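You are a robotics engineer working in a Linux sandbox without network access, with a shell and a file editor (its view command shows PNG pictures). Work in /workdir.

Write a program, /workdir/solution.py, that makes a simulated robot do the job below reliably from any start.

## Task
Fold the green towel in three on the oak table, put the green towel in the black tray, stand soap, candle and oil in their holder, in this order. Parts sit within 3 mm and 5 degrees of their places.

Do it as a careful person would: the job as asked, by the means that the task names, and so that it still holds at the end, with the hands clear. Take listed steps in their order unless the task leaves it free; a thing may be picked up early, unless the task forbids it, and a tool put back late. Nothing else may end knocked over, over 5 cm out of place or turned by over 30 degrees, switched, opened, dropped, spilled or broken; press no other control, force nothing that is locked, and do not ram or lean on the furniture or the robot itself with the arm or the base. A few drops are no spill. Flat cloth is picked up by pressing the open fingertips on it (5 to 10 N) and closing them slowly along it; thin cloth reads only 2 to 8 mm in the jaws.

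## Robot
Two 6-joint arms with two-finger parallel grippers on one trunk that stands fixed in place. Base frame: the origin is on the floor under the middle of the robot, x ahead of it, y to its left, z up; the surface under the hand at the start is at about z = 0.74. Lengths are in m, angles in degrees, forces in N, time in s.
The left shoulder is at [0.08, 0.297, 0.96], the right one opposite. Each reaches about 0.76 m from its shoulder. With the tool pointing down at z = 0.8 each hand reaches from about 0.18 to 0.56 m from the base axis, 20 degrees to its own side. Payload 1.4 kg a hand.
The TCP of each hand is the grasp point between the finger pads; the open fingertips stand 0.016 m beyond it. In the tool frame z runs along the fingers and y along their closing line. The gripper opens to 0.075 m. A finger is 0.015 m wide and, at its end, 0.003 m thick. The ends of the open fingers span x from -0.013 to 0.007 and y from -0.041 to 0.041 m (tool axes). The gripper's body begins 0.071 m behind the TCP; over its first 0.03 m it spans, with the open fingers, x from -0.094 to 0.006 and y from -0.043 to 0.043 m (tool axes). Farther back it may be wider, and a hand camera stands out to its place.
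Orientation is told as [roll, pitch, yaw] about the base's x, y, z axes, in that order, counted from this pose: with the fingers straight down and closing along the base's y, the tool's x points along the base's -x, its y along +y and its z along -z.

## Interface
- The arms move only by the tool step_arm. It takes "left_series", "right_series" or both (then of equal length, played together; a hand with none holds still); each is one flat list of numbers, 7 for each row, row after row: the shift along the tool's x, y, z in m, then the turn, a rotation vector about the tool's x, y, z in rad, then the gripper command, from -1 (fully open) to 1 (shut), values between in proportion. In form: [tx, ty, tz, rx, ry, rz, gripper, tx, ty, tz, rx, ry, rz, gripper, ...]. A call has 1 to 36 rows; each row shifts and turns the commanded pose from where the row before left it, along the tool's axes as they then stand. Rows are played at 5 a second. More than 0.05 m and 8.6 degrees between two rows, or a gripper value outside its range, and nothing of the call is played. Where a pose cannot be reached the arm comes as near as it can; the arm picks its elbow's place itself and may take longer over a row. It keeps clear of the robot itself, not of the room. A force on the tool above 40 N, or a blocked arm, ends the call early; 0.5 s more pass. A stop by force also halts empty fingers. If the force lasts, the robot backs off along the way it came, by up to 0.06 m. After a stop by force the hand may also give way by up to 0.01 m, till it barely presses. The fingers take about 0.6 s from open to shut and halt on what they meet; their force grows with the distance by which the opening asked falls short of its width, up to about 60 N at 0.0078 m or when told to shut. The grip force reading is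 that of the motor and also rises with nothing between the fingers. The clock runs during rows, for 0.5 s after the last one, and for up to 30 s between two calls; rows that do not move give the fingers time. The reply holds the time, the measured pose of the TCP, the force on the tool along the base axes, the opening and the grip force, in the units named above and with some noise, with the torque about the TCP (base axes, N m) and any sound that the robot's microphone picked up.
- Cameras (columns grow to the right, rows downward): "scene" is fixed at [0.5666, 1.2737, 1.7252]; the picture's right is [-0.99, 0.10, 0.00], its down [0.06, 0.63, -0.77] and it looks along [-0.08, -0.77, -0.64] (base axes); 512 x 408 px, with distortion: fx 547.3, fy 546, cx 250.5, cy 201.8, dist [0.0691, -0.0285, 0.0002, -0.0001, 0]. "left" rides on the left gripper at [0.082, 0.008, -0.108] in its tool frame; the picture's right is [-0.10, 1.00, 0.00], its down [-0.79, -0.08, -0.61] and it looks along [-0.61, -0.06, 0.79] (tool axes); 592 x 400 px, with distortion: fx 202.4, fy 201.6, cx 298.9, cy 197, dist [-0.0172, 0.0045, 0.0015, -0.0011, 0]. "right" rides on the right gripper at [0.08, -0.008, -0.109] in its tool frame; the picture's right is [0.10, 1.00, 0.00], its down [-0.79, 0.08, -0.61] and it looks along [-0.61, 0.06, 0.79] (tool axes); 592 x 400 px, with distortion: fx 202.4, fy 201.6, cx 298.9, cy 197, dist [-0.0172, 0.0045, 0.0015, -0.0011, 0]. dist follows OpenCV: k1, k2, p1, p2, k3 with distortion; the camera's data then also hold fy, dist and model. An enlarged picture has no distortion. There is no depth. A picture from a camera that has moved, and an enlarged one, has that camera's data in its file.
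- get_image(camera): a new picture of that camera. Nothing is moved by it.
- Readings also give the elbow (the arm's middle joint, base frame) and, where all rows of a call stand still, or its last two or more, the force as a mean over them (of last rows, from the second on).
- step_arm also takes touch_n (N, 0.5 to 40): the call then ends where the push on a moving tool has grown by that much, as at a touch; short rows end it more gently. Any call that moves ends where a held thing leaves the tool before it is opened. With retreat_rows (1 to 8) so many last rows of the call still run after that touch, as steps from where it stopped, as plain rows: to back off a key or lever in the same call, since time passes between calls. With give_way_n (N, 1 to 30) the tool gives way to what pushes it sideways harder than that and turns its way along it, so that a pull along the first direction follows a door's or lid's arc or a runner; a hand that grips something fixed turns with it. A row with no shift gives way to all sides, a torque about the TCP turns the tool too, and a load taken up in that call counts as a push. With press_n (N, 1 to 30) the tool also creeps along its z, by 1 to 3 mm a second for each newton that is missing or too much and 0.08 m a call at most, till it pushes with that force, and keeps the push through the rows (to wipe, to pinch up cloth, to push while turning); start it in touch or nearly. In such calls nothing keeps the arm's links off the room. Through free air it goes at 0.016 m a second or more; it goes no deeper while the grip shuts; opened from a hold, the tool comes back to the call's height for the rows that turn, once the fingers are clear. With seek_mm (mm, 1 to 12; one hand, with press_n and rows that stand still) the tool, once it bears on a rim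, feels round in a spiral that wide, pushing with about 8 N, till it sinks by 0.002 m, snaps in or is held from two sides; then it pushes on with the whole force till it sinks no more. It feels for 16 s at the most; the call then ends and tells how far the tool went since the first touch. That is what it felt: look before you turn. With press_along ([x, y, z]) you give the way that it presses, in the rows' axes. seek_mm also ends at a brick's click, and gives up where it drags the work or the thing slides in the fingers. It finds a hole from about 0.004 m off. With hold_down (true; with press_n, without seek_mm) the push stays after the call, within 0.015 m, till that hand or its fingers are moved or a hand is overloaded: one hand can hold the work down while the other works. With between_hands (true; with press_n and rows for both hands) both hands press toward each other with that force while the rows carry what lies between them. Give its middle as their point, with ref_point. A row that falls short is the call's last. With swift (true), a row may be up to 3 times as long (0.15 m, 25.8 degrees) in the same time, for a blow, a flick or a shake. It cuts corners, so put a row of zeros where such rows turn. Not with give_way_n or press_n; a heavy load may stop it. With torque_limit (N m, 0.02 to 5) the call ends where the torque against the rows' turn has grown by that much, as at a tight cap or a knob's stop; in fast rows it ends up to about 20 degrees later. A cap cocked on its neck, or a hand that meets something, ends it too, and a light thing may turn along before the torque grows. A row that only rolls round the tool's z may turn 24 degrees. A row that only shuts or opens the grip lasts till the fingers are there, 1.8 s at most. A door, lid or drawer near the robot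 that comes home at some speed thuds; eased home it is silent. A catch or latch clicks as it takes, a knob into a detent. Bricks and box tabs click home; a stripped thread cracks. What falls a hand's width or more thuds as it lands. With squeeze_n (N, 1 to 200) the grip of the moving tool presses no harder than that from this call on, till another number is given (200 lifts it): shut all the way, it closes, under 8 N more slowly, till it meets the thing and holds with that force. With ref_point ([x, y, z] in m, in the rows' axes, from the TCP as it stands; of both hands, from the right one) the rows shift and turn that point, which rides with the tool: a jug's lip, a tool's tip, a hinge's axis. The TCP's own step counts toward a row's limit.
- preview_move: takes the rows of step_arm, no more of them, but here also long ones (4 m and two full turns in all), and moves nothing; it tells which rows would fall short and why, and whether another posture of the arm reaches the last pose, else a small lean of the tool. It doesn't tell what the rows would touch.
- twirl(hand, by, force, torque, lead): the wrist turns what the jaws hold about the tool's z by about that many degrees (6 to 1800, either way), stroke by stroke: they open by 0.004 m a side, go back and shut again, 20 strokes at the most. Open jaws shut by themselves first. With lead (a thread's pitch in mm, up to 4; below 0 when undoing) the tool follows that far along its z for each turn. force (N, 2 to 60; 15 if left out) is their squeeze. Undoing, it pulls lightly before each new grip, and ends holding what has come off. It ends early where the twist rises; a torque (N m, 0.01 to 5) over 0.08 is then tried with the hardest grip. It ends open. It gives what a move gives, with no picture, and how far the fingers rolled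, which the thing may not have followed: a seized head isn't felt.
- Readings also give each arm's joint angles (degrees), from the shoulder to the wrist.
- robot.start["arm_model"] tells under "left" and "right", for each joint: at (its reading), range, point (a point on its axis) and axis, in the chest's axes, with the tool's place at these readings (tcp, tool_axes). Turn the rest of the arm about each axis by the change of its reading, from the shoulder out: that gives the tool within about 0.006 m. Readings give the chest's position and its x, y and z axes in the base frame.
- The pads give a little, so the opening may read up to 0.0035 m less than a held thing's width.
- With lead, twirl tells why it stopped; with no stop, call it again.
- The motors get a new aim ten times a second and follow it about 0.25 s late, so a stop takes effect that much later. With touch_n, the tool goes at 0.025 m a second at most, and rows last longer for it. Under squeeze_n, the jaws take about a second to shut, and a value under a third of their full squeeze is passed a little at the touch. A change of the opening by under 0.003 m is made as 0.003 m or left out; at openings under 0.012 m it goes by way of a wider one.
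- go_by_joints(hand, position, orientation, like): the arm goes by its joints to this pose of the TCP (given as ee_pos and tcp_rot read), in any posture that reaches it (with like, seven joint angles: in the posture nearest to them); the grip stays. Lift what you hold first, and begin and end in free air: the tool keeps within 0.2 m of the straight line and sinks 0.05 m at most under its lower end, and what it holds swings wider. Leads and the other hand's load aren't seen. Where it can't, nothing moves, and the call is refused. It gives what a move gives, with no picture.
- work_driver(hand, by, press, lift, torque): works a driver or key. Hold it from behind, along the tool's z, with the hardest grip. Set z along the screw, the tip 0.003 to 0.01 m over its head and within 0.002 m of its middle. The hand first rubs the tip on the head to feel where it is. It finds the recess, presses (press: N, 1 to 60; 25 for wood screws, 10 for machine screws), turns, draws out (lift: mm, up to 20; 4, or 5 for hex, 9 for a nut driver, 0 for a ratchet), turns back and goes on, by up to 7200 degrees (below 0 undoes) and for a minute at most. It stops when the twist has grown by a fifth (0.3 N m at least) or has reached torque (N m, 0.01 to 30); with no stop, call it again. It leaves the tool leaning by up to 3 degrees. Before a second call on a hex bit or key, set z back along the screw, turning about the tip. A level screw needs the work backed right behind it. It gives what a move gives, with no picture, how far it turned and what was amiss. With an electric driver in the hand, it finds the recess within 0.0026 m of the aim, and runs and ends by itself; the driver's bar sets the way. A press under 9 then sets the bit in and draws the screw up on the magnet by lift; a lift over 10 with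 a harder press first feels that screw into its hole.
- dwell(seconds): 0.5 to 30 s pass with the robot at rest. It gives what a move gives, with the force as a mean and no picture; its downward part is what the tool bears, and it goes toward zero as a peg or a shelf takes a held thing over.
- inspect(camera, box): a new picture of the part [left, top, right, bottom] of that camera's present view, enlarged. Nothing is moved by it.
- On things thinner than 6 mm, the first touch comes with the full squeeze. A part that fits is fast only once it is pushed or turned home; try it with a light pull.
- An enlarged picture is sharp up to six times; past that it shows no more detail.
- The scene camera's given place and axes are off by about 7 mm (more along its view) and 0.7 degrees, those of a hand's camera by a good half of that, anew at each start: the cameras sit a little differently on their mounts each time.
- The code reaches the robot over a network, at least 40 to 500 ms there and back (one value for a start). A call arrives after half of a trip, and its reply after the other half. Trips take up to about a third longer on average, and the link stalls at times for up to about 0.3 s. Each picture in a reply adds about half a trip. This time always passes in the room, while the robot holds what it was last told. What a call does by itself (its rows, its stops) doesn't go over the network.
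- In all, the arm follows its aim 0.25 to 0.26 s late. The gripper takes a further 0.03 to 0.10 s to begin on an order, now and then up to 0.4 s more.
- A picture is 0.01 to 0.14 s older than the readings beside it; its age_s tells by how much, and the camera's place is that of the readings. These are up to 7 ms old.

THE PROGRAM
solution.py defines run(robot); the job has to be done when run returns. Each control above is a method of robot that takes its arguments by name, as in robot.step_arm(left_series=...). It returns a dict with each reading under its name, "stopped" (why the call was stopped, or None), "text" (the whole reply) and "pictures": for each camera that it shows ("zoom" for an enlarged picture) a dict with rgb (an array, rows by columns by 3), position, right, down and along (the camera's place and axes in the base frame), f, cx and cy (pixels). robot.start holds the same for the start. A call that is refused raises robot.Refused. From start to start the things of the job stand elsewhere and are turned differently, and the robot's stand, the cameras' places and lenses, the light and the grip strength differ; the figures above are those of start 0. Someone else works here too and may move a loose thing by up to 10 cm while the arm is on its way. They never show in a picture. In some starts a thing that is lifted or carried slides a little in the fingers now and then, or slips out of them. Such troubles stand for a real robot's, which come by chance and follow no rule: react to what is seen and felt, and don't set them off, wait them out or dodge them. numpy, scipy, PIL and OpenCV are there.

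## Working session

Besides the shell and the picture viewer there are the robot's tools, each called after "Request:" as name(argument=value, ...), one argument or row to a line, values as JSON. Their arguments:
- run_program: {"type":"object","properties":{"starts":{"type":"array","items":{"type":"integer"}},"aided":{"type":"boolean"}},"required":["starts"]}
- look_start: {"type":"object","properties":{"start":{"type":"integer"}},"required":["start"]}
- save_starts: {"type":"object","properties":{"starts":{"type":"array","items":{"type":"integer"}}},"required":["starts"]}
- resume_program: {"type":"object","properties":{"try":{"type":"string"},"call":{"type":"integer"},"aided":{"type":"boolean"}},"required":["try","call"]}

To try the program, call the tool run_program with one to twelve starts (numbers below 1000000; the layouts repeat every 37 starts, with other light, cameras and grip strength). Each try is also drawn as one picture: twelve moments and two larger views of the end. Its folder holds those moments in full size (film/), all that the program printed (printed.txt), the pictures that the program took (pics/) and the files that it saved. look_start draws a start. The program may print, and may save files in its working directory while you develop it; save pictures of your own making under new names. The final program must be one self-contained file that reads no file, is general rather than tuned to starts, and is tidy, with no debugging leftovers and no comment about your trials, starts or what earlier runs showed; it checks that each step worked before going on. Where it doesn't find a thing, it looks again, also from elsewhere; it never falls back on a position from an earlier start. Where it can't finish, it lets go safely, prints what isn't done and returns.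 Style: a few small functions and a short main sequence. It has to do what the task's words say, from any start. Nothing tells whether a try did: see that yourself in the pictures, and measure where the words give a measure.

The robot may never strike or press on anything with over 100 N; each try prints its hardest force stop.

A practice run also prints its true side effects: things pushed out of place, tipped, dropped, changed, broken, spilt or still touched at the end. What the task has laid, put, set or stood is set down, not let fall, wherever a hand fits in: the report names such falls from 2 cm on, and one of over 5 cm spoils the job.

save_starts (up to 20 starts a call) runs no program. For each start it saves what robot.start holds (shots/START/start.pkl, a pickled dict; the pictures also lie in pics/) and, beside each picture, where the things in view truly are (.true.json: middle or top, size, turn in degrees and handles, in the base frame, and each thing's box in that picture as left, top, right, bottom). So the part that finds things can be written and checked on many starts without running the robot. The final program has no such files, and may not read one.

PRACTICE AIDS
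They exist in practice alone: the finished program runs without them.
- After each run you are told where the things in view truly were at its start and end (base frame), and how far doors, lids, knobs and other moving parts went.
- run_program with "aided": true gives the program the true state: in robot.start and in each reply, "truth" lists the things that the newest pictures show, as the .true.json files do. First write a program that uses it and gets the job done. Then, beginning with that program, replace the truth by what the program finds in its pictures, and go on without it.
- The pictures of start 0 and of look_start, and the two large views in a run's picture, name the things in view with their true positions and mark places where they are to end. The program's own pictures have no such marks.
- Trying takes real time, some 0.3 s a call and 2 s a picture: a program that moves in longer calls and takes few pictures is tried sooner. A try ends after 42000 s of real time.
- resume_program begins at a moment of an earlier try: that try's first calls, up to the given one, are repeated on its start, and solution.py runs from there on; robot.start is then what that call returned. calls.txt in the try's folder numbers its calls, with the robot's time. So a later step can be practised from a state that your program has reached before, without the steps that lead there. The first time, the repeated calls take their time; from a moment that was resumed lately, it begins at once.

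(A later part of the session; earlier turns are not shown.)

```bash
cd /workdir; cat dev/p0_core.py dev/p1_arm.py
```

```text
"""Fold the towel in three, lay it in the tray, then stand soap, candle and oil in their holder."""
from collections import namedtuple
from functools import cached_property, lru_cache
from itertools import chain, permutations, product

import cv2
import numpy as np
from scipy import ndimage, optimize
from scipy.spatial import ConvexHull, distance
from scipy.spatial.transform import Rotation

TABLE = 0.74
TABLE_SIZE = (0.69, 1.18)
TRAY_SIZE = (0.359, 0.229)
TRAY_FLOOR, TRAY_RIM = TABLE + 0.005, TABLE + 0.022
UP = np.array([0.0, 0.0, 1.0])
DOWN = np.diag([-1.0, 1.0, -1.0])
rad = np.radians


class Failed(Exception):
    """A step did not work."""


# ---------------------------------------------------------------- geometry

def norm(v):
    return float(np.linalg.norm(v))


def unit(v):
    return np.asarray(v, float) / max(norm(v), 1e-12)


def heading(angle):
    return np.array([np.cos(angle), np.sin(angle), 0.0])


def azimuth(v):
    return float(np.arctan2(v[1], v[0]))


def wrap(angle, period=2 * np.pi):
    return (angle + period / 2) % period - period / 2


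def at(point, z):
    return np.array([point[0], point[1], z], float)


def turn(vector):
    return cv2.Rodrigues(np.array(vector, float))[0]


def turn_between(a, b):
    return Rotation.from_matrix(a[:3, :3].T @ b[:3, :3]).as_rotvec()


def pose(p, R=np.eye(3)):
    T = np.eye(4)
    T[:3, :3], T[:3, 3] = R, p
    return T


def motion(x):
    """The pose given by a shift and a rotation vector."""
    return pose(x[:3], turn(x[3:6]))


def upright(p, yaw):
    return pose(p, turn(yaw * UP))


def inverse(T):
    return pose(-T[:3, :3].T @ T[:3, 3], T[:3, :3].T)


def shifted(T, by):
    return pose(T[:3, 3] + by, T[:3, :3])


def blend(a, b, share):
    return pose(a[:3, 3] + share * (b[:3, 3] - a[:3, 3]), a[:3, :3] @ turn(share * turn_between(a, b)))


def apply(T, points):
    return np.asarray(points, float) @ T[:3, :3].T + T[:3, 3]


def tool(yaw, tilt=0.0, toward=None):
    """Tool axes: fingers down, turned by yaw, then leaning by tilt so that they point toward an azimuth."""
    toward = yaw if toward is None else toward
    return turn(tilt * heading(toward - np.pi / 2)) @ turn(yaw * UP) @ DOWN


def outside(T, size, points):
    """Signed distance in the plane from a rectangle to points; below zero inside it."""
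    d = np.abs(apply(inverse(T), points)[..., :2]) - np.array(size[:2]) / 2
    return np.linalg.norm(np.maximum(d, 0), axis=-1) + np.minimum(d.max(-1), 0)


def ring(radius, z, centre=(0, 0), count=32):
    a = np.linspace(0, 2 * np.pi, count, endpoint=False)
    return np.column_stack([centre[0] + radius * np.cos(a), centre[1] + radius * np.sin(a), np.full(count, z)])


def rectangle(size, z=0.0, centre=(0, 0)):
    return np.array([[centre[0] + a * size[0] / 2, centre[1] + b * size[1] / 2, z]
                     for a, b in ((1, 1), (-1, 1), (-1, -1), (1, -1))])


def along_loop(loop, step):
    """Points spread along a closed polygon, and its direction at each."""
    points, ways = [], []
    for a, b in zip(loop, np.roll(loop, -1, 0)):
        count = max(1, round(norm(b - a) / step))
        points += [a + (b - a) * (i + 0.5) / count for i in range(count)]
        ways += [unit(b - a)] * count
    return np.array(points), np.array(ways)


# ---------------------------------------------------------------- kinematics

UPPER_ARM, FOREARM, WRIST_DROP = 0.264, 0.25224, 0.074
WRIST = np.array([-0.044, 0.0, -0.1663])
FOREARM_KINK = rad(13.76)
JOINT_RANGE = rad([[-140, -60, 26, -88, -88, -118], [140, 118, 146, 88, 88, 118]])


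def joints_for(shoulder, T, offsets=0.0):
    """Joint angles for a tool pose, and the degrees left to the nearest limit (below zero: out of reach)."""
    w = apply(T, WRIST) - shoulder
    swing = azimuth(w)
    M = turn(-swing * UP) @ T[:3, :3]
    pitch = np.arctan2(-M[0, 2], -M[2, 2])
    r = np.hypot(w[0], w[1]) - 0.02 + WRIST_DROP * np.sin(pitch)
    h = w[2] + WRIST_DROP * np.cos(pitch)
    c = (r * r + h * h - UPPER_ARM ** 2 - FOREARM ** 2) / (2 * UPPER_ARM * FOREARM)
    bend = np.arccos(np.clip(c, -1, 1))
    lift = np.arctan2(r, h) - np.arctan2(FOREARM * np.sin(bend), UPPER_ARM + FOREARM * np.cos(bend))
    q = np.array([swing, lift, bend, wrap(np.pi + pitch - lift - bend - FOREARM_KINK),
                  np.arcsin(np.clip(M[1, 2], -1, 1)), np.arctan2(-M[1, 0], M[1, 1])])
    slack = np.degrees(min((q - offsets - JOINT_RANGE[0]).min(), (JOINT_RANGE[1] - q + offsets).min()))
    return q, slack - 100 * max(abs(c) - 1, 0)


def pose_for(shoulder, q):
    pitch = q[1] + q[2] + q[3] + FOREARM_KINK - np.pi
    r = 0.02 + UPPER_ARM * np.sin(q[1]) + FOREARM * np.sin(q[1] + q[2]) - WRIST_DROP * np.sin(pitch)
    h = UPPER_ARM * np.cos(q[1]) + FOREARM * np.cos(q[1] + q[2]) - WRIST_DROP * np.cos(pitch)
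    R = turn(q[0] * UP) @ turn([0, pitch, 0]) @ turn([q[4], 0, 0]) @ turn(q[5] * UP) @ DOWN
    return pose(shoulder + r * heading(q[0]) + h * UP - R @ WRIST, R)


# ---------------------------------------------------------------- pictures

WOOD = np.array([1.0, 0.72, 0.42])


def pose_of_picture(picture):
    axes = np.column_stack([picture[key] for key in ("right", "down", "along")])
    return pose(picture["position"], Rotation.from_matrix(axes).as_matrix())


class View:
    """A picture with its camera model and the colour classes of its pixels."""

    def __init__(self, picture, gains=1.0):
        self.rgb = (picture["rgb"] * (np.ones(3) * gains / 255)).astype(np.float32)
        self.size = np.array(self.rgb.shape[1::-1])
        self.stated = self.T = pose_of_picture(picture)
        self.f = np.array([picture["f"], picture.get("fy", picture["f"])], float)
        self.c = np.array([picture["cx"], picture["cy"]], float)
        self.dist = np.array(picture.get("dist", np.zeros(5)), float)
        self.hidden = np.zeros(self.rgb.shape[:2], bool)

    def pixels(self, points, T=None):
        local = apply(inverse(self.T if T is None else T), points)
        x, y = np.moveaxis(local[..., :2] / np.maximum(local[..., 2:], 1e-3), -1, 0)
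        k1, k2, p1, p2, k3 = self.dist
        r2 = np.minimum(x * x + y * y, 4.0)
        gain = 1 + r2 * (k1 + r2 * (k2 + r2 * k3))
        near = r2 < 4.0
        u = x * gain + near * (2 * p1 * x * y + p2 * (r2 + 2 * x * x))
        v = y * gain + near * (2 * p2 * x * y + p1 * (r2 + 2 * y * y))
        return np.stack([u, v], -1) * self.f + self.c

    def rays(self, pixels):
        plain = (np.asarray(pixels, float) - self.c) / self.f
        flat = cv2.undistortPoints(plain.reshape(-1, 1, 2), np.eye(3), self.dist).reshape(plain.shape)
        return np.concatenate([flat, np.ones_like(flat[..., :1])], -1) @ self.T[:3, :3].T

    def on_plane(self, pixels, z=TABLE):
        rays = self.rays(pixels)
        return self.T[:3, 3] + rays * (z - self.T[2, 3]) / np.minimum(rays[..., 2:], -1e-3)

    def shows(self, pixels, border=0):
        return np.all((pixels >= border) & (pixels <= self.size - 1 - border), axis=-1)

    def scale(self, point):
        """Pixels per metre at a point."""
        return self.f[0] / max(apply(inverse(self.T), point)[2], 0.02)

    def cover(self, points, border=0):
        """The pixels covered by the convex hull of some points, with a border so many pixels wide."""
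        image = np.zeros(self.size[::-1], np.uint8)
        loop = cv2.convexHull(np.clip(self.pixels(points), -1e4, 1e4).round().astype(np.int32))
        cv2.fillConvexPoly(image, loop, 1)
        cv2.polylines(image, [loop], True, 1, int(np.clip(2 * border, 1, 250)))
        return image > 0

    @cached_property
    def smooth(self):
        return cv2.split(cv2.GaussianBlur(self.rgb, (0, 0), 0.7))

    @cached_property
    def hsv(self):
        return cv2.split(cv2.cvtColor(cv2.merge(self.smooth), cv2.COLOR_RGB2HSV))

    def mask(self, colour):
        h, s, v = self.hsv
        return {"wood": lambda: (h > 26) & (h < 40) & (s > 0.49) & (s < 0.75) & (v > 0.3),
                "bare": lambda: (h > 22) & (h < 42) & (s > 0.46) & (v > 0.2),
                "black": lambda: (v < 0.2) | ((s < 0.4) & (v < 0.62) & ((h < 50) | (s < 0.15))),
                "towel": lambda: (h > 38) & (h < 170) & (np.log(cv2.merge(self.smooth) + 0.02) @ [-0.62, 1, -0.38] > 0.06),
                "hem": lambda: (h > 20) & (h < 70) & (s > 0.1) & (s < 0.46) & (v > 0.3),
                "soap": lambda: (h > 265) & (h < 358) & (s > 0.12) & (s < 0.55) & (v > 0.2),
                "candle": lambda: ((h < 21) | (h > 355)) & (s > 0.58) & (v > 0.25),
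                "oil": lambda: (h > 205) & (h < 262) & (s > 0.35) & (v > 0.12)}[colour]()

    def contrast(self, name):
        """An image in which the named thing is brighter than what lies round it; what is hidden is left out."""
        r, g, b = self.smooth
        image = {"table": lambda: r - b, "tray": lambda: b - r, "holder": lambda: b, "stone": lambda: b / (g + 0.1),
                 "soap": lambda: np.clip(3 * (b - g) / (r + g + b + 0.1), -0.15, 0.12),
                 "candle": lambda: np.clip((r - 1.5 * g) / (r + g + 0.1), -0.03, 0.2),
                 "oil": lambda: np.clip((b - 0.42 * r) / (r + b + 0.04) + np.maximum(0.5 - r / np.median(r), 0), -0.03, 0.35),
                 }[name]()
        return np.where(self.hidden, np.nan, image)


def sample(image, pixels):
    """Values of an image at pixels, zero outside of it."""
    pixels = np.clip(pixels, -1e4, 1e4).astype(np.float32)
    grid = pixels if pixels.ndim == 3 else pixels[None]
    values = cv2.remap(np.asarray(image, np.float32), grid, None, cv2.INTER_LINEAR)
    return values if pixels.ndim == 3 else values[0]


def plan_grid(T, half, step):
    """A square grid of points in the x-y plane of a pose; columns run along its x."""
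    line = np.arange(-round(half / step), round(half / step) + 1) * step
    x, y = np.meshgrid(line, line)
    return apply(T, np.stack([x, y, 0 * x], -1))


def white_balance(picture):
    """Gains that give the oak its usual colour in this camera."""
    view = View(picture)
    colours = sample(view.rgb, view.pixels(plan_grid(pose([0.53, -0.1, TABLE]), 0.25, 0.005))).reshape(-1, 3)
    oak = colours[(colours[:, 0] > 1.5 * colours[:, 2]) & (colours[:, 0] > 1.15 * colours[:, 1]) & (colours[:, 0] > 0.3)]
    return WOOD / np.median(oak / oak[:, :1], axis=0) if len(oak) > 50 else np.ones(3)


def blobs(mask, least):
    """Pixel lists of a mask's connected parts, the largest first."""
    count, labels, stats, _ = cv2.connectedComponentsWithStats(mask.astype(np.uint8))
    order = sorted(range(1, count), key=lambda i: -stats[i, cv2.CC_STAT_AREA])
    return [np.argwhere(labels == i)[:, ::-1].astype(float) for i in order if stats[i, cv2.CC_STAT_AREA] >= least]


def hull_middle(pixels):
    """Centre and area of the convex hull of some pixels."""
    m = cv2.moments(cv2.convexHull((pixels - pixels[0]).astype(np.float32)))
    return pixels[0] + np.array([m["m10"], m["m01"]]) / max(m["m00"], 1e-9), m["m00"]


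# ---------------------------------------------------------------- cameras and arms

TIP, WIDEST = 0.016, 0.075
CAMERA_PLACE = np.array([0.081, 0.0, -0.109])
DECK, POSTS = np.array([0.17, 0.44, 0.872]), np.array([[0.06, 0.3], [0.0, 0.0], [0.06, -0.3]])
ELBOW_ROOM = 0.012
USUAL_SAG = rad([0.3, 0.25, 0.6, 0.3])


class Camera:
    """Takes pictures and gives them their calibrated pose."""

    def __init__(self, robot, name, leeway):
        self.robot, self.name = robot, name
        self.leeway, self.errors = leeway, np.zeros(len(leeway))
        self.first = pose_of_picture(robot.start["pictures"][name])
        self.gains = white_balance(robot.start["pictures"][name])

    def look(self):
        return self.view_of(self.robot.get_image(camera=self.name)["pictures"][self.name])

    def zoom(self, view, points):
        """An enlarged picture of the part of the present view that holds some points."""
        pixels = np.clip(view.pixels(points), 0, view.size - 1)
        half = (view.size - 1) / 2 * np.clip((np.ptp(pixels, axis=0) / view.size).max(), 1 / 6, 1)
        middle = np.clip((pixels.min(0) + pixels.max(0)) / 2, half, view.size - 1 - half)
        reply = self.robot.inspect(camera=self.name, box=[int(v) for v in np.r_[middle - half, middle + half]])
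        return self.view_of(reply["pictures"]["zoom"], view)

    def view_of(self, picture, whole=None):
        view = View(picture, self.gains)
        view.source, view.lens = self, (whole or view).stated
        view.T = self.camera_pose(view)
        return view


class SceneCamera(Camera):
    def __init__(self, robot):
        super().__init__(robot, "scene", np.r_[0.007, 0.007, 0.012, rad([0.7, 0.7, 0.7, 1.5])])

    def camera_pose(self, view):
        return upright(0, self.errors[6]) @ self.first @ motion(self.errors) @ inverse(self.first) @ view.stated


def gravity_loads(q):
    """How hard gravity turns the four joints that carry the hand, each on a scale of about one."""
    pitch = q[1] + q[2] + q[3] + FOREARM_KINK - np.pi
    hand = -0.8 * np.sin(pitch) - 0.1 * np.cos(pitch)
    fore = np.sin(q[1] + q[2]) + 0.35 * hand
    return np.array([np.sin(q[1]) + 0.6 * fore, fore, hand, -np.sin(q[4]) * np.cos(pitch)])


def hand_parts(width):
    """The two fingers and the body of the gripper, as corners of convex shapes in the tool frame."""
    finger = np.array([[x, width / 2 + y, z] for z, xs, thick in (
        (TIP, (-0.011, 0.005), 0.003), (-0.04, (-0.025, 0.011), 0.017), (-0.064, (-0.03, 0.011), 0.021))
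        for x in xs for y in (0, thick)])
    return finger, finger * [1, -1, 1], np.array(list(product((-0.094, 0.01), (-0.043, 0.043), (-0.067, -0.1))))


CAMERA_BODY = np.array(list(product((0.064, 0.1), (-0.024, 0.024), (-0.095, -0.13))))
ENVELOPE = np.vstack([list(product(np.linspace(*xs, 4), np.linspace(-half, half, 5), zs)) for xs, half, zs in (
    ((-0.011, 0.005), 0.039, [TIP]), ((-0.018, 0.008), 0.046, [-0.012]), ((-0.088, 0.01), 0.062, [-0.047, -0.079]),
    ((0.065, 0.096), 0.008, [-0.112, -0.135]), ((-0.061, -0.027), 0.017, [-0.13, -0.16, -0.19]))])


@lru_cache(None)
def hand_faces(width):
    return [ConvexHull(part).equations for part in hand_parts(width) + (CAMERA_BODY,)]


def clearance(T, width, points):
    """How far a hand with this opening keeps from some points."""
    local = apply(inverse(T), points)
    return min((local @ faces[:, :3].T + faces[:, 3]).max(1).min(initial=1.0) for faces in hand_faces(round(width, 3)))


def lowest_point(T):
    return apply(T, np.vstack(hand_parts(WIDEST) + (CAMERA_BODY,)))[:, 2].min()


class Arm(Camera):
    """An arm with its hand camera. Its errors are those of the joints, their sag, the camera and the shoulder."""

    def __init__(self, robot, name):
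        super().__init__(robot, name, np.r_[rad([1.0] * 3 + [2.0] * 3), rad([0.3] * 4), [0.005] * 3, rad([0.4] * 3),
                                            [0.002] * 3, rad([0.4, 0.9, 0.3])])
        self.side = 1 if name == "left" else -1
        self.shoulder = np.array([0.06, 0.3 * self.side, 0.96])
        self.opening, self.other, self.wall = WIDEST, None, pose([2.0, 0, 0])
        self.take(robot.start)
        self.mount = inverse(self.read) @ self.first

    def take(self, reply):
        axes = Rotation.from_euler("xyz", reply[self.name + "_tcp_rot"], degrees=True).as_matrix() @ DOWN
        self.read = pose(reply[self.name + "_ee_pos"], axes)
        self.width = reply[self.name + "_grip_width"]

    def slip(self, q):
        return self.errors[:6] + np.r_[0, (USUAL_SAG + self.errors[6:10]) * gravity_loads(q), 0]

    def stand(self):
        return pose(self.shoulder) @ motion(self.errors[16:]) @ pose(-self.shoulder)

    def to_true(self, read):
        q = joints_for(self.shoulder, read)[0]
        return self.stand() @ pose_for(self.shoulder, q + self.slip(q))

    def to_read(self, T):
        q = joints_for(self.shoulder, inverse(self.stand()) @ T)[0]
        return pose_for(self.shoulder, q - self.slip(q))

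    @property
    def T(self):
        return self.to_true(self.read)

    @property
    def tip(self):
        return apply(self.T, TIP * UP)

    def hand_pose(self, view):
        return self.to_true(view.lens @ inverse(self.mount))

    def camera_pose(self, view):
        on_mount = pose(CAMERA_PLACE) @ motion(self.errors[10:16]) @ pose(-CAMERA_PLACE) @ self.mount
        return self.hand_pose(view) @ on_mount @ inverse(view.lens) @ view.stated

    def view_of(self, picture, whole=None):
        view = super().view_of(picture, whole)
        view.hand = self.hand_pose(view)
        view.hidden = np.any([view.cover(apply(view.hand, part), view.f[0] / 60) for part in hand_parts(self.width)], 0)
        return view

    def slack(self, T):
        return joints_for(self.shoulder, T, self.errors[:6])[1]

    def within_range(self, read):
        """A pose as read, leant outward about the fingertips or else bent, as far as the joints' ranges ask."""
        tip, axis = pose(apply(read, TIP * UP)), heading(self.bearing(read[:3, 3]) - np.pi / 2)
        leant = (tip @ pose(0, turn(lean * axis)) @ inverse(tip) @ read for lean in rad(np.arange(0, 15, 0.5)))
        bent = pose_for(self.shoulder, np.clip(joints_for(self.shoulder, read)[0], *JOINT_RANGE))
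        return next((T for T in leant if joints_for(self.shoulder, T)[1] >= 0), bent)

    def bearing(self, point):
        return azimuth(point - self.shoulder)

    def balls(self, T):
        """Balls (x, y, z, radius) that enclose the arm in a pose."""
        q = joints_for(self.shoulder, T)[0]
        out = heading(q[0])
        elbow = self.shoulder + (0.02 + UPPER_ARM * np.sin(q[1])) * out + UPPER_ARM * np.cos(q[1]) * UP
        wrist = elbow + FOREARM * (np.sin(q[1] + q[2]) * out + np.cos(q[1] + q[2]) * UP)
        links = np.vstack([np.linspace(self.shoulder, elbow, 5), np.linspace(elbow, wrist, 6)[1:]])
        hand = apply(T, [WRIST, [-0.044, 0, -0.1], [-0.005, 0, -0.045], [0, 0, 0], [0.03, 0, -0.12], CAMERA_PLACE])
        motor = hand[0] + 0.06 * np.cross(unit(hand[0] - wrist), heading(q[0] + np.pi / 2))
        return np.column_stack([np.vstack([links, motor, hand]), [0.045] * 8 + [0.052, 0.055, 0.045, 0.045, 0.062, 0.042, 0.025, 0.025, 0.034]])

    def reaches(self, T, slack=8):
        """Whether a pose lies well within the joints' ranges and keeps the hand off the wall and the robot's body."""
        if self.slack(T) < slack or apply(inverse(self.wall) @ T, ENVELOPE)[:, 0].max() > 0:
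            return False
        hand = apply(self.to_read(T), ENVELOPE)
        return (np.abs(hand) > DECK).any(1).all() and distance.cdist(hand[:, :2], POSTS).min() > 0.07

    def off_wall(self, T):
        """A pose, drawn back till the whole arm is on this side of the wall."""
        balls = np.vstack([self.balls(T), np.pad(apply(T, ENVELOPE), ((0, 0), (0, 1)))])
        return shifted(T, -(apply(inverse(self.wall), balls[:, :3])[:, 0] + balls[:, 3]).max(initial=0) * self.wall[:3, 0])

    def allows(self, T, slack=8, room=ELBOW_ROOM):
        """Whether it reaches a pose clear of the other arm, as that stands now."""
        return self.reaches(T, slack) and gap_between({self: T, self.other: self.other.T}) > room

    def eased(self, T):
        """A pose, or else the nearest one farther out or farther to the arm's own side that it allows."""
        out, aside = heading(self.bearing(T[:3, 3])), np.array([0.0, self.side, 0.0])
        steps = sorted(product(np.arange(0, 0.11, 0.02), repeat=2), key=sum)
        return next((U for U in (shifted(T, a * out + b * aside) for a, b in steps) if self.allows(U, 2)), T)

    def leaning(self, point, yaw=None, least=0, slack=8):
        """The pose with the fingertips at a point, leaning out or in no more than it must; None out of reach."""
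        toward = self.bearing(point)
        for tilt in rad(np.r_[least:125:2, -2:-40:-2]):
            T = pose(point, tool(toward if yaw is None else yaw, tilt, toward)) @ pose(-TIP * UP)
            if self.slack(T) >= slack:
                return T
        return None

    def raised(self, T, height):
        """A pose lifted till the whole hand is above a height, leaning outward where the reach asks for it."""
        axis, least = heading(self.bearing(T[:3, 3]) - np.pi / 2), min(self.slack(T), 6)
        leant = [pose(T[:3, 3], turn(lean * axis) @ T[:3, :3]) for lean in rad(range(0, 60, 3))]
        lifted = (shifted(U, max(height - lowest_point(U), 0) * UP) for U in leant)
        return next((U for U in lifted if self.slack(U) >= least - 0.01), shifted(T, max(height - lowest_point(T), 0) * UP))

    def parked(self):
        return self.leaning(self.shoulder + 0.25 * heading(self.side * rad(100)) + 0.05 * UP, least=16)

    def arc(self, T, start=None, count=12):
        """Poses on the way to a pose on which all joints turn evenly."""
        a, b = (joints_for(self.shoulder, end)[0] for end in (self.T if start is None else start, T))
        return [pose_for(self.shoulder, q) for q in np.linspace(a, b, count + 1)[1:]]


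def gap_between(poses):
    """How far the two arms keep from each other in the given poses."""
    a, b = (arm.balls(arm.to_read(T)) for arm, T in poses.items())
    return float((np.linalg.norm(a[:, None, :3] - b[:, :3], axis=-1) - a[:, None, 3] - b[:, 3]).min())


# ---------------------------------------------------------------- motion

def play(rows, **options):
    """Play rows of (pose as read, opening) for one arm or both; returns why it stopped early, or None."""
    last = {arm: arm.read for arm in rows}
    for first in range(0, len(next(iter(rows.values()))), 36):
        series = {arm: [] for arm in rows}
        for arm in rows:
            for T, arm.opening in rows[arm][first:first + 36]:
                series[arm] += [*apply(inverse(last[arm]), T[:3, 3]), *turn_between(last[arm], T),
                                np.clip(1 - 2 * arm.opening / WIDEST, -1, 1)]
                last[arm] = T
        try:
            reply = arm.robot.step_arm(**{a.name + "_series": [float(v) for v in series[a]] for a in rows}, **options)
        except arm.robot.Refused as refusal:
            raise Failed(f"a move was refused: {refusal}")
        for arm in rows:
            arm.take(reply)
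        if reply["stopped"]:
            return reply["stopped"]
    return None


def rows_along(paths, step, rest):
    """Rows that take arms in step through lists of true poses, and then let them rest."""
    stations = {arm: [arm.read] + [arm.to_read(T) for T in path] for arm, path in paths.items()}
    lengths = np.max([[max(norm(b[:3, 3] - a[:3, 3]) / step, norm(turn_between(a, b)) / min(0.13, 5 * step), 1e-6)
                       for a, b in zip(poses, poses[1:])] for poses in stations.values()], axis=0)
    marks = np.r_[0, np.cumsum(lengths)]
    places = np.interp(np.linspace(0, marks[-1], int(marks[-1]) + 2)[1:], marks, np.arange(len(marks)))
    rows, last = {arm: [] for arm in paths}, {arm: arm.read for arm in paths}
    for place in np.r_[places, [places[-1]] * rest]:
        i = min(int(place), len(lengths) - 1)
        now = {arm: arm.within_range(arm.off_wall(blend(poses[i], poses[i + 1], place - i))) for arm, poses in stations.items()}
        parts = 1 + int(max(max(norm((T - last[arm])[:3, 3]) / 0.049, norm(turn_between(T, last[arm])) / 0.148) for arm, T in now.items()))
        for arm, T in now.items():
            rows[arm] += [(blend(last[arm], T, (part + 1) / parts), arm.opening) for part in range(parts)]
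        last = now
    return rows


def move(paths, step=0.04, rest=0):
    """Take one arm, or both in step, through lists of true poses, by rows no longer than step."""
    for _ in range(2):
        stopped = play(rows_along(paths, step, rest))
        if stopped:
            raise Failed("a move was stopped: " + stopped)
        paths = {arm: path[-1:] for arm, path in paths.items()}
        short = max(norm((arm.T - path[0])[:3, 3]) for arm, path in paths.items())
        if not 0.03 < short < 0.09:
            break
        log('OFF', round(short, 3)) #D
    if short > 0.03:
        raise Failed("a hand did not get where it was sent")


def settle(arm, T, within=0.001):
    """Go straight to a nearby pose, and make up for what the soft joints fall short by."""
    for _ in range(4):
        move({arm: [T]}, step=0.02, rest=1)
        if norm(arm.T[:3, 3] - T[:3, 3]) < within:
            return


def set_jaws(arms, opening, rows=4, **options):
    return play({arm: [(arm.read, value) for value in np.linspace(min(arm.width, WIDEST), opening, rows + 1)[1:]]
                 for arm in arms}, **options)


def press(arms, force, openings, wiggle=0.0):
    """Let hands sink straight down till they bear on something with a force, while the jaws take some openings."""
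    rows = {arm: [(shifted(arm.read, wiggle * (i < 9) * heading(1.4 * i)) @ pose([0.0006 * (i % 2 == 0), 0, 0]), value)
                  for i, value in enumerate(openings)] for arm in arms}
    return play(rows, press_n=force, press_along=[float(v) for v in -unit(sum(arm.T[2, :3] for arm in arms))])
```

```bash
cd /workdir; cat dev/p2_things.py dev/p4_cell.py; ls runs/055_start4/*.png | tail -30
```

```text
# ---------------------------------------------------------------- rigid things

HOLDER_SIZE, PLATE = (0.128, 0.109), 0.015
ITEMS = ("soap", "candle", "oil")
SEATS = {"soap": (0.0, 0.0354), "candle": (-0.0282, -0.0208), "oil": (0.033, -0.0206)}
RIMS = {"soap": ((0.0655, 0.0235), 0.0, 0.011), "candle": ((0, 0), 0.0257, 0.011), "oil": ((0, 0), 0.019, 0.014)}


class Thing:
    """A rigid thing: the corners of its convex shape, the pose of the middle of its foot, and what stands in it where."""

    def __init__(self, name, shape, size):
        self.name, self.shape, self.size = name, np.vstack(shape), size
        self.T, self.load = None, {}

    @property
    def middle(self):
        return apply(self.T, self.size[2] / 2 * UP)

    @property
    def points(self):
        return apply(self.T, self.shape)

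    @cached_property
    def own_skin(self):
        loop = self.shape[cv2.convexHull(self.shape[:, :2].astype(np.float32), returnPoints=False)[:, 0]] * [1, 1, 0]
        points = along_loop(loop, 0.008)[0]
        walls = [points + z * UP for z in np.arange(self.size[2], 0, -0.015)]
        return np.vstack(walls if self.name == "tray" else walls + [points / 2 + self.size[2] * UP])

    @property
    def skin(self):
        """Points all over its surface."""
        return apply(self.T, self.own_skin)

    def outline(self, view, T=None):
        """The corners of the shape that form its outline in a view."""
        pixels = view.pixels(apply(self.T if T is None else T, self.shape)).astype(np.float32)
        return self.shape[cv2.convexHull(pixels, returnPoints=False)[:, 0]]

    def blot(self, view, T=None):
        """Centre and area of its outline in a view."""
        return hull_middle(view.pixels(apply(self.T if T is None else T, self.shape)))


def rounded(size, radius, z):
    corners = ring(radius, z, count=20) @ turn(np.pi / 20 * UP).T
    return corners + np.sign(corners) * [size[0] / 2 - radius, size[1] / 2 - radius, 0]


def box(size, edge):
    inner = np.array(size[:2]) - 2 * edge
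    return [rectangle(inner, 0), rectangle(inner, size[2])] + [
        rectangle(inner + grown, z) for z in (edge, size[2] - edge) for grown in ((2 * edge, 0), (0, 2 * edge))]


def new_things():
    return {thing.name: thing for thing in (
        Thing("table", [rectangle(TABLE_SIZE)], TABLE_SIZE + (0.0,)),
        Thing("tray", [rounded(TRAY_SIZE, 0.012, z) for z in (0.002, 0.018)], TRAY_SIZE + (0.022,)),
        Thing("holder", [rectangle(HOLDER_SIZE, PLATE)], HOLDER_SIZE + (0.03,)),
        Thing("soap", box((0.0595, 0.0178, 0.06), 0.002), (0.06, 0.018, 0.06)),
        Thing("candle", [ring(0.0227, 0.001), ring(0.0227, 0.053), ring(0.021, 0.055)], (0.046, 0.046, 0.055)),
        Thing("oil", [ring(0.0165, 0), ring(0.0165, 0.058), ring(0.011, 0.084)], (0.033, 0.033, 0.084)))}


def edge_matches(thing, view, reach):
    """Points on the part of a thing's outline that shows, and the picture's edge near each: pixel, normal, strength."""
    points, ways = along_loop(thing.outline(view), max(thing.size) / 25)
    pixels = view.pixels(apply(thing.T, points))
    ahead = view.pixels(apply(thing.T, points + 1e-3 * ways)) - pixels
    normals = np.column_stack([ahead[:, 1], -ahead[:, 0]]) / (np.linalg.norm(ahead, axis=1, keepdims=True) + 1e-9)
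    span = np.clip(reach * view.scale(thing.middle), 2, 60)
    offsets = np.arange(-span - 1, span + 1.01, 0.5)
    lines = pixels[:, None] + offsets[:, None] * normals[:, None]
    values = np.where(view.shows(lines, 1), sample(view.contrast(thing.name), lines), np.nan)
    drop = np.nan_to_num(values[:, :-4] - values[:, 4:])
    best = np.argmax(drop * (1 - 0.5 * (offsets[2:-2] / span) ** 2), axis=1)
    peak = np.maximum(drop, 0) ** 2 * (np.abs(np.arange(drop.shape[1]) - best[:, None]) <= 3)
    found = pixels + normals * ((peak @ offsets[2:-2]) / (peak.sum(1) + 1e-12))[:, None]
    strength, shown = np.clip(drop[np.arange(len(best)), best] / 0.06, 0, 1), np.isfinite(values).all(1)
    return points[shown], found[shown], normals[shown], strength[shown]


def refine(thing, views, reaches, leeway=(0.05, 0.05, 0, 0, 0, 0.5)):
    """Fit a thing's pose to the edges in some views, within a leeway; returns how much of its outline matches."""
    def gaps(x):
        T = frame @ motion(x * leeway) @ start
        return np.concatenate([((view.pixels(apply(T, points)) - found) * normals).sum(1) / max(reach * scale / 4, 0.5)
                               for view, scale, (points, found, normals, _) in zip(views, scales, matches)])

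    frame, scales = pose(thing.middle), [view.scale(thing.middle) for view in views]
    start, x = inverse(frame) @ thing.T, np.zeros(6)
    for reach in reaches:
        matches = [edge_matches(thing, view, reach) for view in views]
        strength = np.concatenate([match[3] for match in matches])
        x = optimize.least_squares(lambda x: np.r_[gaps(x) * strength, x], x, loss="cauchy", max_nfev=12).x
        thing.T = frame @ motion(x * leeway) @ start
    return float(((np.abs(gaps(x)) < 2) * strength).sum() / max(len(strength), 15))


def best_rectangle(view, thing, filling, yaws, step, allowed=None):
    """Score and pose of the rectangle with the clearest edges, among those that a mask fills well."""
    image, best = view.contrast(thing.name), (-np.inf, None)
    a, b = (round(side / 2 / step) for side in thing.size[:2])
    for yaw in yaws:
        grid = plan_grid(upright([0.5, -0.1, TABLE + thing.shape[:, 2].max()], yaw), 0.8 + a * step, step)
        pixels = view.pixels(grid)
        values = np.where(view.shows(pixels), sample(image, pixels), np.nan)
        score = cv2.blur(sample(filling, pixels), (2 * a + 1, 2 * b + 1))
        for axis, half, length in ((1, a, (1, 2 * b + 1)), (0, b, (2 * a + 1, 1))):
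            rise = np.nan_to_num(np.roll(values, -1, axis) - np.roll(values, 1, axis))
            rise = cv2.blur(np.clip(rise / 0.12, -1, 1), length)
            score += (np.roll(rise, half, axis) - np.roll(rise, -half, axis)) / 4
        if allowed is not None:
            score[~allowed(grid)] = -np.inf
        cell = np.unravel_index(np.argmax(score), score.shape)
        best = max(best, (score[cell], upright(at(grid[cell], TABLE), yaw)), key=lambda entry: entry[0])
    return best


def holder_patterns(holder, T, view, points):
    """How pale points level with the holder's top look in a view, with dull and with glinting rims; NaN: not known."""
    def gaps_along_sight(centre, size, height):
        return np.array([outside(pose([*centre, 0]), size, local + (eye - local) * z / (eye[2] - PLATE))
                         for z in np.linspace(0, height, 6)])

    local, eye = apply(inverse(T), points), apply(inverse(T), view.T[:3, 3])
    gaps = gaps_along_sight((0, 0), HOLDER_SIZE, -PLATE)
    patterns = np.float32([np.where(gaps[0] < 0, 1, np.where(np.abs(gaps.min(0) - 0.007) < 0.007, 0.3, np.nan))] * 2)
    for name, (size, radius, height) in RIMS.items():
        gaps = gaps_along_sight(SEATS[name], size, height) - radius
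        patterns[:, (gaps.min(0) < 0.001) & (gaps.max(0) > -0.001)] = 0
        patterns[1, np.abs(gaps[-1]) < 0.0015] = 1.7
    for item in holder.load:
        size, radius, _ = RIMS[item.name]
        patterns[:, gaps_along_sight(SEATS[item.name], size, item.size[2]).min(0) < radius + 0.001] = np.nan
    return patterns


def spot_holder(holder, view, table):
    """Set the holder's pose from the best match of its pattern on the table; returns whether there is one."""
    middle = np.clip(view.on_plane(view.size / 2, TABLE + PLATE), [0.3, -0.5, 0], [0.8, 0.5, 1])
    grid, tile = (plan_grid(pose(at(middle, TABLE + PLATE)), half, 0.004) for half in (0.9, 0.1))
    pixels, places = view.pixels(grid), plan_grid(pose(at(middle, TABLE)), 0.8, 0.004).reshape(-1, 3)
    image = np.where(view.shows(pixels), sample(view.contrast("stone"), pixels), np.nan)
    image = np.float32(np.nan_to_num(image, nan=0.5) + 0.04 * (np.indices(image.shape).sum(0) % 2))
    on_table, best = outside(table.T, TABLE_SIZE, places) < -0.04, 0.35
    for yaw in rad(range(0, 360, 8)) if holder.T is None else azimuth(holder.T[:3, 0]) + rad(range(-48, 49, 8)):
        for pattern in holder_patterns(holder, upright(at(middle, TABLE), yaw), view, tile):
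            score = on_table * cv2.matchTemplate(image, np.nan_to_num(pattern), cv2.TM_CCOEFF_NORMED,
                                                 mask=np.uint8(np.isfinite(pattern))).ravel()
            if score.max() > best:
                best, holder.T = score.max(), upright(places[score.argmax()], yaw)
    return best > 0.35


def fit_holder(holder, view, leeway):
    """Fit the holder's pattern to a view, within a leeway for x, y, z and yaw; returns how alike they are."""
    def moved(x):
        return start @ upright((x * leeway)[:3], x[3] * leeway[3])

    def likeness(x):
        pixels = view.pixels(apply(moved(x), points))
        values = np.vstack([sample(image, pixels), patterns])
        known = view.shows(pixels) & np.isfinite(values).all(0)
        return np.nan_to_num(np.corrcoef(values[:, known])[0, 1:]).max() if known.sum() > 500 else 0

    def cost(x):
        return 0.002 * x @ x - likeness(x)

    random, image, start, x = np.random.default_rng(0), view.contrast("stone"), holder.T, np.zeros(4)
    points = random.uniform([-0.08, -0.07, PLATE], [0.08, 0.07, PLATE], (5000, 3))
    for spread in (1, 0.3):
        patterns = holder_patterns(holder, holder.T, view, apply(holder.T, points))
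        guesses = sorted([x, *(x + spread * random.normal(size=(150, 4)))], key=cost)[:5]
        x = optimize.minimize(cost, x, method="Nelder-Mead", options={"initial_simplex": guesses, "maxfev": 150}).x
        holder.T = moved(x)
    return likeness(x)


def overlap(a, b):
    return (a & b).sum() / max((a | b).sum(), 1)


def spot_item(item, view, table):
    """Set an item's pose from the best patch of its colour on the table; returns whether there is one."""
    mask = view.mask(item.name) & ~view.hidden
    for pixels in blobs(mask, 4):
        middle = view.on_plane(pixels.mean(0), TABLE + item.size[2] / 2)
        area = len(pixels) / view.scale(middle) ** 2
        if outside(table.T, TABLE_SIZE, middle) < 0 and (0.00003 if item.name == "oil" else 0.0005) < area < 0.008:
            item.T = max((upright(at(middle, TABLE), yaw) for yaw in rad(range(0, 180 if item.name == "soap" else 1, 10))),
                         key=lambda T: overlap(view.cover(apply(T, item.shape)), mask))
            return True
    return False


def lying(item, place, yaw):
    """The pose in which an item lies on the table with its middle at a place and its top toward an azimuth."""
    return upright(at(place, TABLE), yaw + np.pi / 2) @ pose([0, item.size[2] / 2, item.size[1] / 2], turn([np.pi / 2, 0, 0]))


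def stands(item):
    return item.T[2, 2] > 0.999 and abs(item.T[2, 3] - TABLE) < 0.001


def top_shows(item, view):
    """How much of the place where an item's top should be has its colour in a view."""
    top = item.shape[item.shape[:, 2] > item.size[2] - 0.003]
    where = view.cover(apply(item.T, np.vstack([top, top - 0.015 * UP]))) & ~view.hidden
    colour = view.mask("black") & ~view.mask("oil") if item.name == "oil" else view.mask(item.name)
    return colour[where].sum() / max(where.sum(), 50)


def wick_shows(candle, view):
    """Up to one if a view shows the candle's wick where it should be, down to minus one if it does not, zero if it cannot."""
    wick, red = apply(candle.T, [[0, 0, 0.058], [0, 0, 0.062]]), np.uint8(np.clip(5 + 200 * view.smooth[0], 0, 255))
    width = 0.003 * view.scale(wick[0])
    where = view.cover(wick, width)
    if unit(view.T[:3, 3] - wick[0]) @ candle.T[:3, 2] < -0.1 or view.hidden[where].any():
        return 0
    mark = np.abs(red / cv2.medianBlur(red, 2 * int(width) + 3) - 1)[where].max(initial=0)
    return np.clip((mark - 0.1) / 0.07, -1, 1)


def fit_fallen(item, views, way):
    """Fit an item that may stand, have fallen over, most likely along some way, or lean on something."""
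    middle, fits = item.middle, []
    poses = [upright(at(middle, TABLE), yaw) for yaw in rad(range(0, 180 if item.name == "soap" else 1, 30))]
    for item.T in poses + [lying(item, middle, yaw) for yaw in rad(range(0, 360, 30))]:
        for free in (0, 1):
            share = refine(item, views, (0.03, 0.015, 0.008, 0.005), (0.05, 0.05, 0.02 * free, 0.5 * free, 0.5 * free, 0.5))
            share += sum(0.06 * wick_shows(item, view) for view in views if item.name == "candle")
            fits.append((share - 0.12 * free + 0.3 * top_shows(item, views[0]) + 0.05 * item.T[:3, 2] @ (way + UP), item.T))
    item.T = max(fits, key=lambda entry: entry[0])[1]
    return max(fit[0] for fit in fits)


def spot_tray(tray, view, table):
    """Set the tray's pose from its dark rectangle on the table; returns whether it shows."""
    score, T = best_rectangle(view, tray, view.mask("black") * 0.6, rad(np.arange(-90, 90, 6)), 0.01,
                              lambda grid: outside(table.T, TABLE_SIZE, grid) < -0.04)
    if score > 0.55:
        tray.T = T
    return score > 0.55


def sharpen(thing, view):
    """Fit a thing that is roughly known to a close view; returns how well it matches, at best one."""
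    if thing.name == "holder":
        return fit_holder(thing, view, (0.006, 0.006, 0, 0.08))
    return refine(thing, [view], (0.04, 0.02, 0.012) if thing.name == "tray" else (0.03, 0.015, 0.007, 0.003))


# ---------------------------------------------------------------- the work place

CLEAR = TABLE + 0.13
TRUNK = rectangle(2 * DECK, DECK[2] - 0.01), np.vstack([ring(0.04, DECK[2]), ring(0.04, 1.45)])


class Cell:
    """The robot and what it knows of the things on the table."""

    def __init__(self, robot):
        self.robot = robot
        self.left, self.right = self.arms = Arm(robot, "left"), Arm(robot, "right")
        self.left.other, self.right.other = self.right, self.left
        self.scene = SceneCamera(robot)
        self.things, self.lane, self.heap = new_things(), None, np.zeros((0, 3))
        self.folded, self.homes = False, {}
        self.items = [self.things[name] for name in ITEMS]
        self.table, self.tray, self.holder = (self.things[name] for name in ("table", "tray", "holder"))
        self.seated = self.holder.load

    def obstacles(self, *left_out):
        return np.vstack([thing.skin for thing in self.things.values() if thing not in left_out + (self.table,)])


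def way_to(arm, T):
    """Poses that lead up from the table, across above all things, and down to a pose."""
    start = arm.raised(arm.T, CLEAR)
    return [start] + [arm.eased(arm.raised(station, CLEAR)) for station in arm.arc(arm.raised(T, CLEAR), start)] + [T]


def travel(goals, rest=0):
    move({arm: way_to(arm, T) for arm, T in goals.items()}, step=0.045, rest=rest)


def park(*arms):
    """Take arms out of the way, first apart if they stand close together."""
    if len(arms) == 2 and gap_between({arm: arm.T for arm in arms}) < 0.03:
        move({arm: [shifted(arm.T, [0, 0.035 * arm.side, 0.005])] for arm in arms})
    goals = {arm: arm.parked() for arm in arms if norm(arm.T[:3, 3] - arm.parked()[:3, 3]) > 0.03}
    if goals:
        travel(goals)


def look_down(arm, point, height=0.32):
    """Take a hand over a point of the table, or as near to that as it can, and look at the point."""
    toward = arm.bearing(point)
    for back, aside, lower in sorted(product(np.arange(-0.1, 0.4, 0.03), np.arange(0, 0.2, 0.03), (0, 0.04, 0.08, 0.12)), key=norm):
        place = at(point, TABLE + height - lower) - back * heading(toward) + [0, aside * arm.side, 0]
        T = looking_at(at(point, TABLE), place, toward)
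        if arm.allows(T) and all(arm.allows(U, -20, 0.035) for U in arm.arc(T)[-5:]):
            travel({arm: T}, rest=1)
            return arm.look()
    raise Failed(f"the {arm.name} hand finds no place to look from")


def surroundings(thing, border):
    return (thing.points[:, None] + ring(border, 0, count=8)).reshape(-1, 3)


def hidden_by_robot(cell, view):
    """The pixels of a view that the robot itself may take up."""
    image = view.hidden.astype(np.uint8)
    for part in TRUNK if view.source is cell.scene else ():
        image |= view.cover(part)
    for arm in cell.arms:
        balls = arm.balls(arm.T)[:10 if arm is view.source else None]
        for ball in balls[apply(inverse(view.T), balls[:, :3])[:, 2] > 0.1]:
            middle = np.clip(view.pixels(ball[:3]), -1e4, 1e4).astype(int).tolist()
            cv2.circle(image, middle, int(ball[3] * view.scale(ball[:3])), 1, -1)
    return image > 0


def hidden_by_items(cell, thing, view, border):
    """The pixels of a view in which items may stand before a thing."""
    hidden, eye = np.zeros_like(view.hidden), view.T[:3, 3]
    for item in cell.items:
        before = thing is cell.holder or norm(item.middle - eye) < norm(thing.middle - eye)
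        if before and apply(inverse(view.T), item.middle)[2] > 0:
            hidden |= view.cover(item.points, border * view.scale(item.middle))
    return hidden


def close_view(cell, camera, thing, border=0.03):
    """An enlarged view of a thing, without the parts that the arms or other items hide."""
    view = camera.zoom(camera.look(), surroundings(thing, border))
    view.hidden = hidden_by_robot(cell, view) | hidden_by_items(cell, thing, view, 0.003)
    return view


def spot(cell, thing, view):
    return {"tray": spot_tray, "holder": spot_holder}.get(thing.name, spot_item)(thing, view, cell.table)


def scene_views(cell, view):
    """The scene camera's view and enlarged parts of it that cover the table, each with the whole view."""
    yield view, view
    for y, x in product((0.4, 0.05, -0.35), (-0.17, 0.17)):
        yield cell.scene.zoom(view, apply(cell.table.T, rectangle((0.42, 0.46), 0.03, (x, y)))), view


def nearest_arm(cell, point):
    return min(cell.arms, key=lambda arm: norm(point - arm.shoulder))


def hand_views(cell, first):
    """Views of the whole table from the hands' cameras, beginning at a point."""
    points = apply(cell.table.T, list(product((-0.24, -0.06, 0.12), (0.35, 0.0, -0.35), [0.0])))
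    for point in [first] + sorted(points, key=lambda point: norm(point - first)):
        arm = nearest_arm(cell, point)
        park(arm.other)
        yield (look_down(arm, point),) * 2


def find(cell, thing, overview, least):
    """Look for a thing with the scene camera, then with the hands' cameras; returns a close view that it matches well enough."""
    before, large = thing.T, thing is cell.tray
    for part, whole in chain(scene_views(cell, overview), hand_views(cell, (cell.table if before is None else thing).middle)):
        part.hidden = hidden_by_robot(cell, part)
        if spot(cell, thing, part):
            close = whole.source.zoom(whole, surroundings(thing, 0.04))
            close.hidden = hidden_by_robot(cell, close)
            share = sharpen(thing, close)
            shown = sample(~close.hidden, close.pixels(thing.skin)).mean()
            log('find', thing.name, whole.source.name, round(share, 2), round(shown, 2)); dump(cell, 'find', close, thing) #D
            if share >= least + 0.18 * (thing is cell.holder) and shown > (0.45 if large else 0.8):
                park(*cell.arms)
                return close
        thing.T = before
    raise Failed(f"the {thing.name} is not to be seen")


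def survey(cell, things, least=0.5):
    """Find some things, with the arms out of the way; returns a view of each."""
    park(*cell.arms)
    overview = cell.scene.look()
    return {thing: find(cell, thing, overview, least) for thing in things}


def survey_all(cell):
    """Find the table and all things on it; returns a view of each."""
    park(*cell.arms)
    view = cell.scene.look()
    view.hidden = hidden_by_robot(cell, view)
    cell.table.T = best_rectangle(view, cell.table, view.mask("wood") * 0.5, rad(np.arange(-60, 61, 2)), 0.012)[1]
    refine(cell.table, [view], (0.03, 0.015, 0.008))
    cell.left.wall = cell.right.wall = cell.table.T @ pose([TABLE_SIZE[0] / 2, 0, 0])
    return {cell.table: view, **survey(cell, [cell.tray, cell.holder] + cell.items)}


def tour(cell, arm):
    """Views of the things from many poses of one hand."""
    views = []
    for T in tour_poses(arm, cell.things):
        travel({arm: T}, rest=1)
        views.append(arm.look())
    park(arm)
    return views


def get_bearings(cell, again):
    """Find all things, and calibrate the arms and cameras on them while none of them moves."""
    for camera in (*cell.arms, cell.scene) if again else ():
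        camera.errors, cell.holder.T = 0 * camera.errors, None
    misfit = calibrate(survey_all(cell), [tour(cell, arm) for arm in cell.arms], cell.things)
    places = {thing: thing.middle for thing in [cell.tray, cell.holder] + cell.items[:2]}
    survey_all(cell)
    log("misfit", misfit, [round(1000 * norm(thing.middle - place)) for thing, place in places.items()]) #D
    if misfit > 1 or any(norm(thing.middle - place) > 0.012 for thing, place in places.items()):
        raise Failed("the cameras' views do not agree")
runs/055_start4/dbg_01_pick.png
runs/055_start4/dbg_02_pick.png
runs/055_start4/dbg_03_held.png
runs/055_start4/dbg_04_seat.png
runs/055_start4/dbg_05_placed.png
runs/055_start4/dbg_06_pick.png
runs/055_start4/dbg_07_held.png
runs/055_start4/dbg_08_seat.png
runs/055_start4/dbg_09_placed.png
runs/055_start4/dbg_10_pick.png
runs/055_start4/dbg_11_pick.png
runs/055_start4/dbg_12_held.png
runs/055_start4/dbg_13_seat.png
runs/055_start4/dbg_14_placed.png
runs/055_start4/film.png
```

```bash
cd /workdir; cat runs/055_start4/log.txt | cut -c1-200 | tail -42; python - <<'E'
import cv2, numpy as np
ims=[cv2.imread(f'runs/055_start4/dbg_{n}.png') for n in ('06_pick','07_held','08_seat','09_placed','13_seat','14_placed')]
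ims=[cv2.resize(i,(500,340)) for i in ims]
cv2.imwrite('tmp/a.png',np.vstack([np.hstack(ims[:3]),np.hstack(ims[3:])]))
E
```

```text
  #161 t=244/303 L2 [0.637 0.084 0.82 ] w41.8 F[-3  0  1]    
  #162 t=245/305 L2 [0.637 0.086 0.819] w41.8 F[-1 -1  1]    
  #163 t=248/309 L15 [0.637 0.084 0.803] w40.8 F[-6  2  5] {'press_n': 4, 'press_along': [0.769529423351057, 0.0016010221516445005, 0.6386093511099409]}   
  #164 t=251/314 L12 [0.639 0.082 0.803] w40.8 F[-2  3  7] {'press_n': 6, 'press_along': [0.7732973543039928, 0.008811643506828979, 0.6339823000409031]}   
wiggled
tap [-2.7  3.7 18.9] [-0.6  0.4  2.6]
  #165 t=252/315 L3 [0.638 0.083 0.797] w52.9 F[-3  1  1] {'squeeze_n': 200}   
  #166 t=254/316 L4 [0.638 0.084 0.865] w52.9 F[-3  2 -3]    
SEATED left 0.85 ('candle', ([-14.1,   1. ]), (0.0195), (12.0))
  #169 t=260/322 L25 [0.015 0.54  1.025] w52.9 F[ 0 -3 -3]    
find oil scene 0.65 1.0
find holder scene 0.81 1.0
SURVEY [-0.7 -1.2  0.  -0.4]
ASIDE oil left [0.226 0.203] [0.37 0.05] tilt 0
  #173 t=268/334 L20 [0.223 0.205 0.857] w75.1 F[0 0 1]    
pick 0.74 [ 1.9 -2.4]
  #176 t=270/337 L4 [0.227 0.201 0.789] w58.1 F[-1  1  2]    
  #177 t=271/338 L2 [0.225 0.204 0.785] w58.1 F[ 0 -1  0]    
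  #178 t=273/340 L3 [0.227 0.204 0.784] w31.6 F[ 0 -1  0] {'squeeze_n': 30}   
  #179 t=276/345 L12 [0.374 0.055 0.806] w31.6 F[-2  2 -1]    
  #180 t=282/352 L22 [0.372 0.056 0.785] w31.6 F[-1  1  3] {'press_n': 3, 'press_along': [0.006140337300596885, -0.004544270070684822, 0.9999708225080168]}   
  #181 t=283/353 L3 [0.372 0.056 0.782] w43.7 F[ 2 -2 -1] {'squeeze_n': 200}   
  #182 t=284/355 L4 [0.373 0.057 0.852] w43.7 F[ 0  1 -2]    
PLAN oil left tilt 30 0.033 1.87
  #183 t=287/358 L8 [0.373 0.055 0.856] w74.8 F[0 0 1]    
pick 0.85 [-0.3  0.4]
  #186 t=289/360 L4 [0.372 0.058 0.791] w57.8 F[-1  0  2]    
  #187 t=290/361 L2 [0.372 0.056 0.786] w57.8 F[0 0 1]    
  #188 t=292/363 L3 [0.372 0.056 0.785] w31.6 F[-1  1  0] {'squeeze_n': 30}   
  #190 t=296/368 L15 [0.594 0.112 0.841] w31.6 F[-1  1  1]    
load 0.89 0
holder 0.74 [-1.4 -1.6 -0.1] left true [-2.1 -2.8 -0.1 -0.9]
  #194 t=298/372 L3 [0.596 0.109 0.82 ] w31.6 F[-6  2  0]    
  #195 t=299/373 L2 [0.596 0.11  0.819] w31.6 F[-4  1 -2]    
  #196 t=300/375 L2 [0.596 0.11  0.82 ] w31.6 F[-1  1 -2]    
  #197 t=304/379 L15 [0.596 0.109 0.8  ] w31.6 F[ 4 -1  8] {'press_n': 4, 'press_along': [0.5026098161835889, -0.0030104889924152654, 0.8645081316170055]}   
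tap [ 0.3  0.3 18.8] [-0.2 -0.9 -1.5]
  #198 t=306/381 L3 [0.597 0.109 0.796] w43.5 F[ 8 -3  0] {'squeeze_n': 200}   
  #199 t=307/382 L4 [0.598 0.11  0.865] w43.5 F[-3  1 -2]    
SEATED left 0.99 ('oil', ([-0.6,  0.5]), (0.016), (-49.0))
  #202 t=313/387 L23 [0.019 0.542 1.028] w43.5 F[0 3 2]    
RESULT [('soap', ([-0.3, -0.2]), (0.016), (-1.0)), ('candle', ([-14.1,   1. ]), (0.0195), (12.0)), ('oil', ([-0.6,  0.5]), (0.016), (-49.0))]
```

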